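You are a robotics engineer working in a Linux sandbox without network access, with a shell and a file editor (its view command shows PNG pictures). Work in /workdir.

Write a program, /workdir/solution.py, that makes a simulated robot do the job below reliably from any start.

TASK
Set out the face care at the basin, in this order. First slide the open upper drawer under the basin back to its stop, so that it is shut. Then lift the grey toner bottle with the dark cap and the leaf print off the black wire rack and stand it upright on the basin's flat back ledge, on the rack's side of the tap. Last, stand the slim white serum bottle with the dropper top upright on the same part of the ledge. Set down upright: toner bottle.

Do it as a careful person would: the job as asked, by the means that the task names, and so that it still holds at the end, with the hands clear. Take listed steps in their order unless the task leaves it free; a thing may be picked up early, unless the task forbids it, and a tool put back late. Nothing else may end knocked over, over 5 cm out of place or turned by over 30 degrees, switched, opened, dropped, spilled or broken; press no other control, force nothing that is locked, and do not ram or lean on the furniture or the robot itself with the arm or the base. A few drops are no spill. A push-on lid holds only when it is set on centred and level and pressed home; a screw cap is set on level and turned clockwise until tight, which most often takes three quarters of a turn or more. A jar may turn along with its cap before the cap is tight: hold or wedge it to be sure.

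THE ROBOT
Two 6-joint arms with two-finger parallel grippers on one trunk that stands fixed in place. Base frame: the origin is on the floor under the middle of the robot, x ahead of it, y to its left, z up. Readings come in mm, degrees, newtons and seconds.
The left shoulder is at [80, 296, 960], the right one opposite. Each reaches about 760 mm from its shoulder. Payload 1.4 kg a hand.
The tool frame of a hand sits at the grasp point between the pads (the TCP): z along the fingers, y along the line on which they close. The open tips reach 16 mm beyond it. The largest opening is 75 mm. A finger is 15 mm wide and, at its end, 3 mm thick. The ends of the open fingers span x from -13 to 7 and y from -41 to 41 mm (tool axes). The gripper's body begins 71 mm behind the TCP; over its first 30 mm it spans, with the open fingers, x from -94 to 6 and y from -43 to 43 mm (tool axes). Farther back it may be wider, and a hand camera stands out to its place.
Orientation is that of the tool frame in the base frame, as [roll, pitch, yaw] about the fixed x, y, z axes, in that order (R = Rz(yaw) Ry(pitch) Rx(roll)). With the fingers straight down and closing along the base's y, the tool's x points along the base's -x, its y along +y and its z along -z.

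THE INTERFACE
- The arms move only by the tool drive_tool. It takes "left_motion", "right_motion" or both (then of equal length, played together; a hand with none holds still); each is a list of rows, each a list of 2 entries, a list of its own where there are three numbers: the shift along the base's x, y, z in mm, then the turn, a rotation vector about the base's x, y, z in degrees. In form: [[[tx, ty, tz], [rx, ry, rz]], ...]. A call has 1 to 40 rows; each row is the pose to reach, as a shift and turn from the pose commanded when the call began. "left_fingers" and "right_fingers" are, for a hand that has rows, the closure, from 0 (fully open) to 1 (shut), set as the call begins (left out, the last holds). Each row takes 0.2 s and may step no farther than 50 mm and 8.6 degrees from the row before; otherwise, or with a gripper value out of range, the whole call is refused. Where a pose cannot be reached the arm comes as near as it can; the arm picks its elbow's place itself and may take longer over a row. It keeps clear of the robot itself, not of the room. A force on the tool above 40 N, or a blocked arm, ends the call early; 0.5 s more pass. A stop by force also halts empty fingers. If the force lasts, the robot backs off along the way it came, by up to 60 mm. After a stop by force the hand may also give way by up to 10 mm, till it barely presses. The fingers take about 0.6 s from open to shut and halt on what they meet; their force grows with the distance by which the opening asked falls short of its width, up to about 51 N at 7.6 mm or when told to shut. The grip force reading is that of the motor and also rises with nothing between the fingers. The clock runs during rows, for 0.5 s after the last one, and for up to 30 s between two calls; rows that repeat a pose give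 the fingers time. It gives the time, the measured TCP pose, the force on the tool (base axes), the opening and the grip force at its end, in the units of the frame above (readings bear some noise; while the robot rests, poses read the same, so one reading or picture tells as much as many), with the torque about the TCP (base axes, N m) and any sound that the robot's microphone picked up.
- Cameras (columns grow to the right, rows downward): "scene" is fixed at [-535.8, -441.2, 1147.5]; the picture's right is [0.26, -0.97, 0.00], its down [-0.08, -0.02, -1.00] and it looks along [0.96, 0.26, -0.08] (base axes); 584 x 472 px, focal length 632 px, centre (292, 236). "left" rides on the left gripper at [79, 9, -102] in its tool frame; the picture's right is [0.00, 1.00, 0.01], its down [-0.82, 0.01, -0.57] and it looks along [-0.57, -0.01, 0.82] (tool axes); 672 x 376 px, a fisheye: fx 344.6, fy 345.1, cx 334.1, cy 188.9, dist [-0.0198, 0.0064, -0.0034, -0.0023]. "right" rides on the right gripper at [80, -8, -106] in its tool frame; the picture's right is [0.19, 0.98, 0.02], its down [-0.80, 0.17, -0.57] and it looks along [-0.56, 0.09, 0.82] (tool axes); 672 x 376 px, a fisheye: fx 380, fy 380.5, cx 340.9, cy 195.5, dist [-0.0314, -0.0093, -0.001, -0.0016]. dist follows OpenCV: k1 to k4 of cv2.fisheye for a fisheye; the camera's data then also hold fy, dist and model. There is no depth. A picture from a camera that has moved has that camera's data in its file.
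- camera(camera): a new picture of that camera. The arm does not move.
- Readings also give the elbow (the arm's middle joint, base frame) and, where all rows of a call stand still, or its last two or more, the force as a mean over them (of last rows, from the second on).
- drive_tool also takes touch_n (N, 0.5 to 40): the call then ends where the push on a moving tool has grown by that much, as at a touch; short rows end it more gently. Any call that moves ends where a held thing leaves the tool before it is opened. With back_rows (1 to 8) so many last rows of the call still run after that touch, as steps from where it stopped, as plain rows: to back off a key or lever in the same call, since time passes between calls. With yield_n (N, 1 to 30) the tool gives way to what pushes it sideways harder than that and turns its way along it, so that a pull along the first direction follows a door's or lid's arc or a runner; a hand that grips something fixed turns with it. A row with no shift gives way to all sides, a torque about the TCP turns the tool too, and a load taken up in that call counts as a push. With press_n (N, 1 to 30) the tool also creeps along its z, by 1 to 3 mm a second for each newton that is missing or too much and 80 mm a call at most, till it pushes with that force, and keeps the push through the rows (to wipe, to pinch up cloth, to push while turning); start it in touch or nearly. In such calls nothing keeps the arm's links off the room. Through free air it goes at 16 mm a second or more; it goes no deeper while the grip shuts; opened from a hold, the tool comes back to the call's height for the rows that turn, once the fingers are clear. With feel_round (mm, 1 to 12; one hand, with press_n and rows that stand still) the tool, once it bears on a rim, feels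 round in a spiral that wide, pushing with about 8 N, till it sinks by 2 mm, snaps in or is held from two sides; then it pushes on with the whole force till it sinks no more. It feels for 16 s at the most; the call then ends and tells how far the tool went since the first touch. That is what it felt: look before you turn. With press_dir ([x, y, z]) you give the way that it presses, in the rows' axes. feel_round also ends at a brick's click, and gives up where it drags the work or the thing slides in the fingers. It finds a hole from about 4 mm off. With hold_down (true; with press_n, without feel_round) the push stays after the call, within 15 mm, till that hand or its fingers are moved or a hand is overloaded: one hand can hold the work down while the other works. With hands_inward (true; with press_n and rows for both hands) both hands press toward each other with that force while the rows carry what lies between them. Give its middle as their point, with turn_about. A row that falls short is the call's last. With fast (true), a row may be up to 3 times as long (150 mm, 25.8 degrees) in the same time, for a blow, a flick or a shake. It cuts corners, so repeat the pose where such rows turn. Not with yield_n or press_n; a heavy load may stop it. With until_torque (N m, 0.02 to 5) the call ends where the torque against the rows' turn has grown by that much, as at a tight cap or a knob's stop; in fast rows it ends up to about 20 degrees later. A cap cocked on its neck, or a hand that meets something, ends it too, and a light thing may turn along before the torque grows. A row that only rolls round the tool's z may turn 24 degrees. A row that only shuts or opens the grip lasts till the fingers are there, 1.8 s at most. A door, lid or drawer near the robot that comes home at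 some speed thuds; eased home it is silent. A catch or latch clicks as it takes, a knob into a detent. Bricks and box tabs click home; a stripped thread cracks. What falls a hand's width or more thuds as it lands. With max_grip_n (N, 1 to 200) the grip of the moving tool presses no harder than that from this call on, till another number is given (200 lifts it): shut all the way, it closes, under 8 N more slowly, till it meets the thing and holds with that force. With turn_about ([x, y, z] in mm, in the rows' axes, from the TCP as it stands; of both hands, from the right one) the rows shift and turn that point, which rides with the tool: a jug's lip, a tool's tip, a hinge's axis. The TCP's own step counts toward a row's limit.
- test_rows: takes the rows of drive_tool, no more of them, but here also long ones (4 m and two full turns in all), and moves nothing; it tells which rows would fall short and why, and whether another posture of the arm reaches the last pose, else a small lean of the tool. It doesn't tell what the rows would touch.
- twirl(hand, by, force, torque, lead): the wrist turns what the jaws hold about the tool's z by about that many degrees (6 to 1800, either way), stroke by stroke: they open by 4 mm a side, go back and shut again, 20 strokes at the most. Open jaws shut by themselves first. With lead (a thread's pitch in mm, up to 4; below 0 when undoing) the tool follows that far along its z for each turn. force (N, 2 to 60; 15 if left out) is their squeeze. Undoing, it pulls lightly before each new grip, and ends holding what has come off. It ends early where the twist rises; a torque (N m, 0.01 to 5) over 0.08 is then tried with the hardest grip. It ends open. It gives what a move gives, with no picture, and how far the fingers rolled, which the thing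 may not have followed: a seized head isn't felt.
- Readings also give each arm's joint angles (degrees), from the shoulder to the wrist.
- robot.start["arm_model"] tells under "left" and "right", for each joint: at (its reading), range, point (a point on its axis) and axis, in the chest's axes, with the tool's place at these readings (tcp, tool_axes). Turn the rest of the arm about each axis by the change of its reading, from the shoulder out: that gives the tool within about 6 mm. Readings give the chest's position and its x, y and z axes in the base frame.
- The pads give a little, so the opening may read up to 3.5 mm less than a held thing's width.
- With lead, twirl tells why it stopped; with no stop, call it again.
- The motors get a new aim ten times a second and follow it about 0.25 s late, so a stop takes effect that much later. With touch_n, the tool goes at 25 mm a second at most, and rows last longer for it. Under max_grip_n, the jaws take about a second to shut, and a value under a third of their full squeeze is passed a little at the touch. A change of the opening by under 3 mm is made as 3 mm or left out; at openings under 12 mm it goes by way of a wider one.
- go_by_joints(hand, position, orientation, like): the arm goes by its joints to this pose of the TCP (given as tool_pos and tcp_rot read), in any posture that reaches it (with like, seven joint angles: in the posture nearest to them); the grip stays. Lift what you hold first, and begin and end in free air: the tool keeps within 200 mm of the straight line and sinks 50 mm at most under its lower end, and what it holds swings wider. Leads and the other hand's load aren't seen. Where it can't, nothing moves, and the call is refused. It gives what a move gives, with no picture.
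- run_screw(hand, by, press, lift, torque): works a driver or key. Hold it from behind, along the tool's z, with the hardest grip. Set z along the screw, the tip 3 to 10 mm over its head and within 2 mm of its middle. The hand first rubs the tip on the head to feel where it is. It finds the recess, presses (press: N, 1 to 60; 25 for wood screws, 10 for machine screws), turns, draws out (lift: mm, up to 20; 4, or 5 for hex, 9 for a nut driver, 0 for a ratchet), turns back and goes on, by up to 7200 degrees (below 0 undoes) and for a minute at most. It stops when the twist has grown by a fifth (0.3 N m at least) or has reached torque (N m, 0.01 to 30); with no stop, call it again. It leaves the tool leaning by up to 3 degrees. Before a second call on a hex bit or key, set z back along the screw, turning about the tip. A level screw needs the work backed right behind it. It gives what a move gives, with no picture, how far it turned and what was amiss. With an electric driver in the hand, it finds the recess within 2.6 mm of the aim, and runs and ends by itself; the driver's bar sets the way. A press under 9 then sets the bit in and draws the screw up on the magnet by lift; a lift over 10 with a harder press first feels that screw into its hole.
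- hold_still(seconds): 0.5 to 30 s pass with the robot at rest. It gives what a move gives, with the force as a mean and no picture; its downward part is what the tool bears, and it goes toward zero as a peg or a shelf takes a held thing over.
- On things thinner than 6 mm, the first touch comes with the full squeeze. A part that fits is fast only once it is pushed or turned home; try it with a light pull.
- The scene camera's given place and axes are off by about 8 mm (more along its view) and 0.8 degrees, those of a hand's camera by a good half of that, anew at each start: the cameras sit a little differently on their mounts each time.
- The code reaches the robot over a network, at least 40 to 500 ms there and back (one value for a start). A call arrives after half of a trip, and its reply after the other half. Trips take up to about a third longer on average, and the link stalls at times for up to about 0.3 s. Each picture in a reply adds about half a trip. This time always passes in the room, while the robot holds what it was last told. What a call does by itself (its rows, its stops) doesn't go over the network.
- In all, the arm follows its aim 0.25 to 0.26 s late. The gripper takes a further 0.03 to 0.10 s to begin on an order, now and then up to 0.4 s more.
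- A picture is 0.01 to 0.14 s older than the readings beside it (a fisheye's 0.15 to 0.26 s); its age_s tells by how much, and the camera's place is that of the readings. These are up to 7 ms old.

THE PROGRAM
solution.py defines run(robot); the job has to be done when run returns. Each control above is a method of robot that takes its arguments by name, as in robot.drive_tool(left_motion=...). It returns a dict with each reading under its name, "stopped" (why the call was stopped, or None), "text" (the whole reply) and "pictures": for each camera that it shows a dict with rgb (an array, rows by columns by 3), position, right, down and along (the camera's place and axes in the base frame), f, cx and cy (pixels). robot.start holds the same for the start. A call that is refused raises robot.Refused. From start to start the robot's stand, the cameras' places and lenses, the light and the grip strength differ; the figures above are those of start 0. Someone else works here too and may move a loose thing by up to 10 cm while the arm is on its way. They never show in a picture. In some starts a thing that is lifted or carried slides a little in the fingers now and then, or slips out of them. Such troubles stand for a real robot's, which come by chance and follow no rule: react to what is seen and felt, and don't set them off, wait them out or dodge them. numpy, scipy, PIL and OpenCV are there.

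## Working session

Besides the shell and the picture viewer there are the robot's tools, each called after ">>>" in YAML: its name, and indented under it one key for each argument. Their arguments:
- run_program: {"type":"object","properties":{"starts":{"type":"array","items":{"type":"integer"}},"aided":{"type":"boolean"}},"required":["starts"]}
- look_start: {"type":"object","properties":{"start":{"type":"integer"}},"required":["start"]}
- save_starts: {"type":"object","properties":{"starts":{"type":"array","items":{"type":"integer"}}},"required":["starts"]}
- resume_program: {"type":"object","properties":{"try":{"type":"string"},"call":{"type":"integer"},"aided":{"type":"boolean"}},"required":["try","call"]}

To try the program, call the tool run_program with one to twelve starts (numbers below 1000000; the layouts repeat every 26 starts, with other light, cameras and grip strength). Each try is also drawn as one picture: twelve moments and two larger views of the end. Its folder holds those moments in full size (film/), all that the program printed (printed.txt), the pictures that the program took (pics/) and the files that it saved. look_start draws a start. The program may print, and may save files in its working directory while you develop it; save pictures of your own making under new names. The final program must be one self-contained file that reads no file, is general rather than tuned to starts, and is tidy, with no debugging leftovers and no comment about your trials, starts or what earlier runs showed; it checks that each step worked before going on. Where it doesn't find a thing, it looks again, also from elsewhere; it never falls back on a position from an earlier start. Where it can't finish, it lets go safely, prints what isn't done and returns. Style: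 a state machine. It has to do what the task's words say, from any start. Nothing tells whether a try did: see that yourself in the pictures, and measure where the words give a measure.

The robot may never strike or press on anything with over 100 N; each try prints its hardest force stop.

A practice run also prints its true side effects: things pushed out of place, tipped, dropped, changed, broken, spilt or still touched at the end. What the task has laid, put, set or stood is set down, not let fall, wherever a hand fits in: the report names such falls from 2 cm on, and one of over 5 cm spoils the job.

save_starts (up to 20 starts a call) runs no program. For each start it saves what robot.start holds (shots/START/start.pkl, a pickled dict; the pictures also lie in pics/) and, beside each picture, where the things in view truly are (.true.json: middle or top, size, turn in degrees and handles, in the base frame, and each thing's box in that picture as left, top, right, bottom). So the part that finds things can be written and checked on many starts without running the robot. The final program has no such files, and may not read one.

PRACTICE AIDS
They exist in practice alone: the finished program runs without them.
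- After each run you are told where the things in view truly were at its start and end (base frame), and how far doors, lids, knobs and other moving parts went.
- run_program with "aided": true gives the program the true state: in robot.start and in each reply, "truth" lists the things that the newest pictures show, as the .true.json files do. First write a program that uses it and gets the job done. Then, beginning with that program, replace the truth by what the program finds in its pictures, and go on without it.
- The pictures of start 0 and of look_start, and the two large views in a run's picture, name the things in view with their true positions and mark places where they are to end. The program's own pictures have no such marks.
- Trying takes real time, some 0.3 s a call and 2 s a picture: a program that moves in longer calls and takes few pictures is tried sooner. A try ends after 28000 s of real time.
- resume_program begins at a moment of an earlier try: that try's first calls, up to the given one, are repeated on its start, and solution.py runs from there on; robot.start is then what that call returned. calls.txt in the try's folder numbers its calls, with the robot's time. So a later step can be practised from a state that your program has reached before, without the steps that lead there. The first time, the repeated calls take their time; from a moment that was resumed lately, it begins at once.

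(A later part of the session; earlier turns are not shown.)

```bash
cd /workdir && md5sum solution.py runs/022_*/solution.py && for d in runs/022_*; do echo "== $d"; cat $d/printed.txt; done
```

```text
0467acdfc746ad26d6d45a5591715118  solution.py
0467acdfc746ad26d6d45a5591715118  runs/022_start112/solution.py
0467acdfc746ad26d6d45a5591715118  runs/022_start114/solution.py
0467acdfc746ad26d6d45a5591715118  runs/022_start115/solution.py
0467acdfc746ad26d6d45a5591715118  runs/022_start116/solution.py
0467acdfc746ad26d6d45a5591715118  runs/022_start117/solution.py
0467acdfc746ad26d6d45a5591715118  runs/022_start119/solution.py
0467acdfc746ad26d6d45a5591715118  runs/022_start120/solution.py
0467acdfc746ad26d6d45a5591715118  runs/022_start121/solution.py
0467acdfc746ad26d6d45a5591715118  runs/022_start123/solution.py
0467acdfc746ad26d6d45a5591715118  runs/022_start126/solution.py
== runs/022_start112
The job is done.
== runs/022_start114
The job is done.
== runs/022_start115
The job is done.
== runs/022_start116
The job is done.
== runs/022_start117
The job is done.
== runs/022_start119
The job is done.
== runs/022_start120
lift: the serum has slid in the fingers and is put back for a new grip
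The job is done.
== runs/022_start121
The job is done.
== runs/022_start123
approach: the shampoo does not seem to be where it was
The job is done.
== runs/022_start126
push_drawer: the left arm was stopped: stopped in row 1 (left hand): the force on the tool passed its limit at 40 N (the readings are from after the stop); the commanded pose is now the measured one
The job is done.
```

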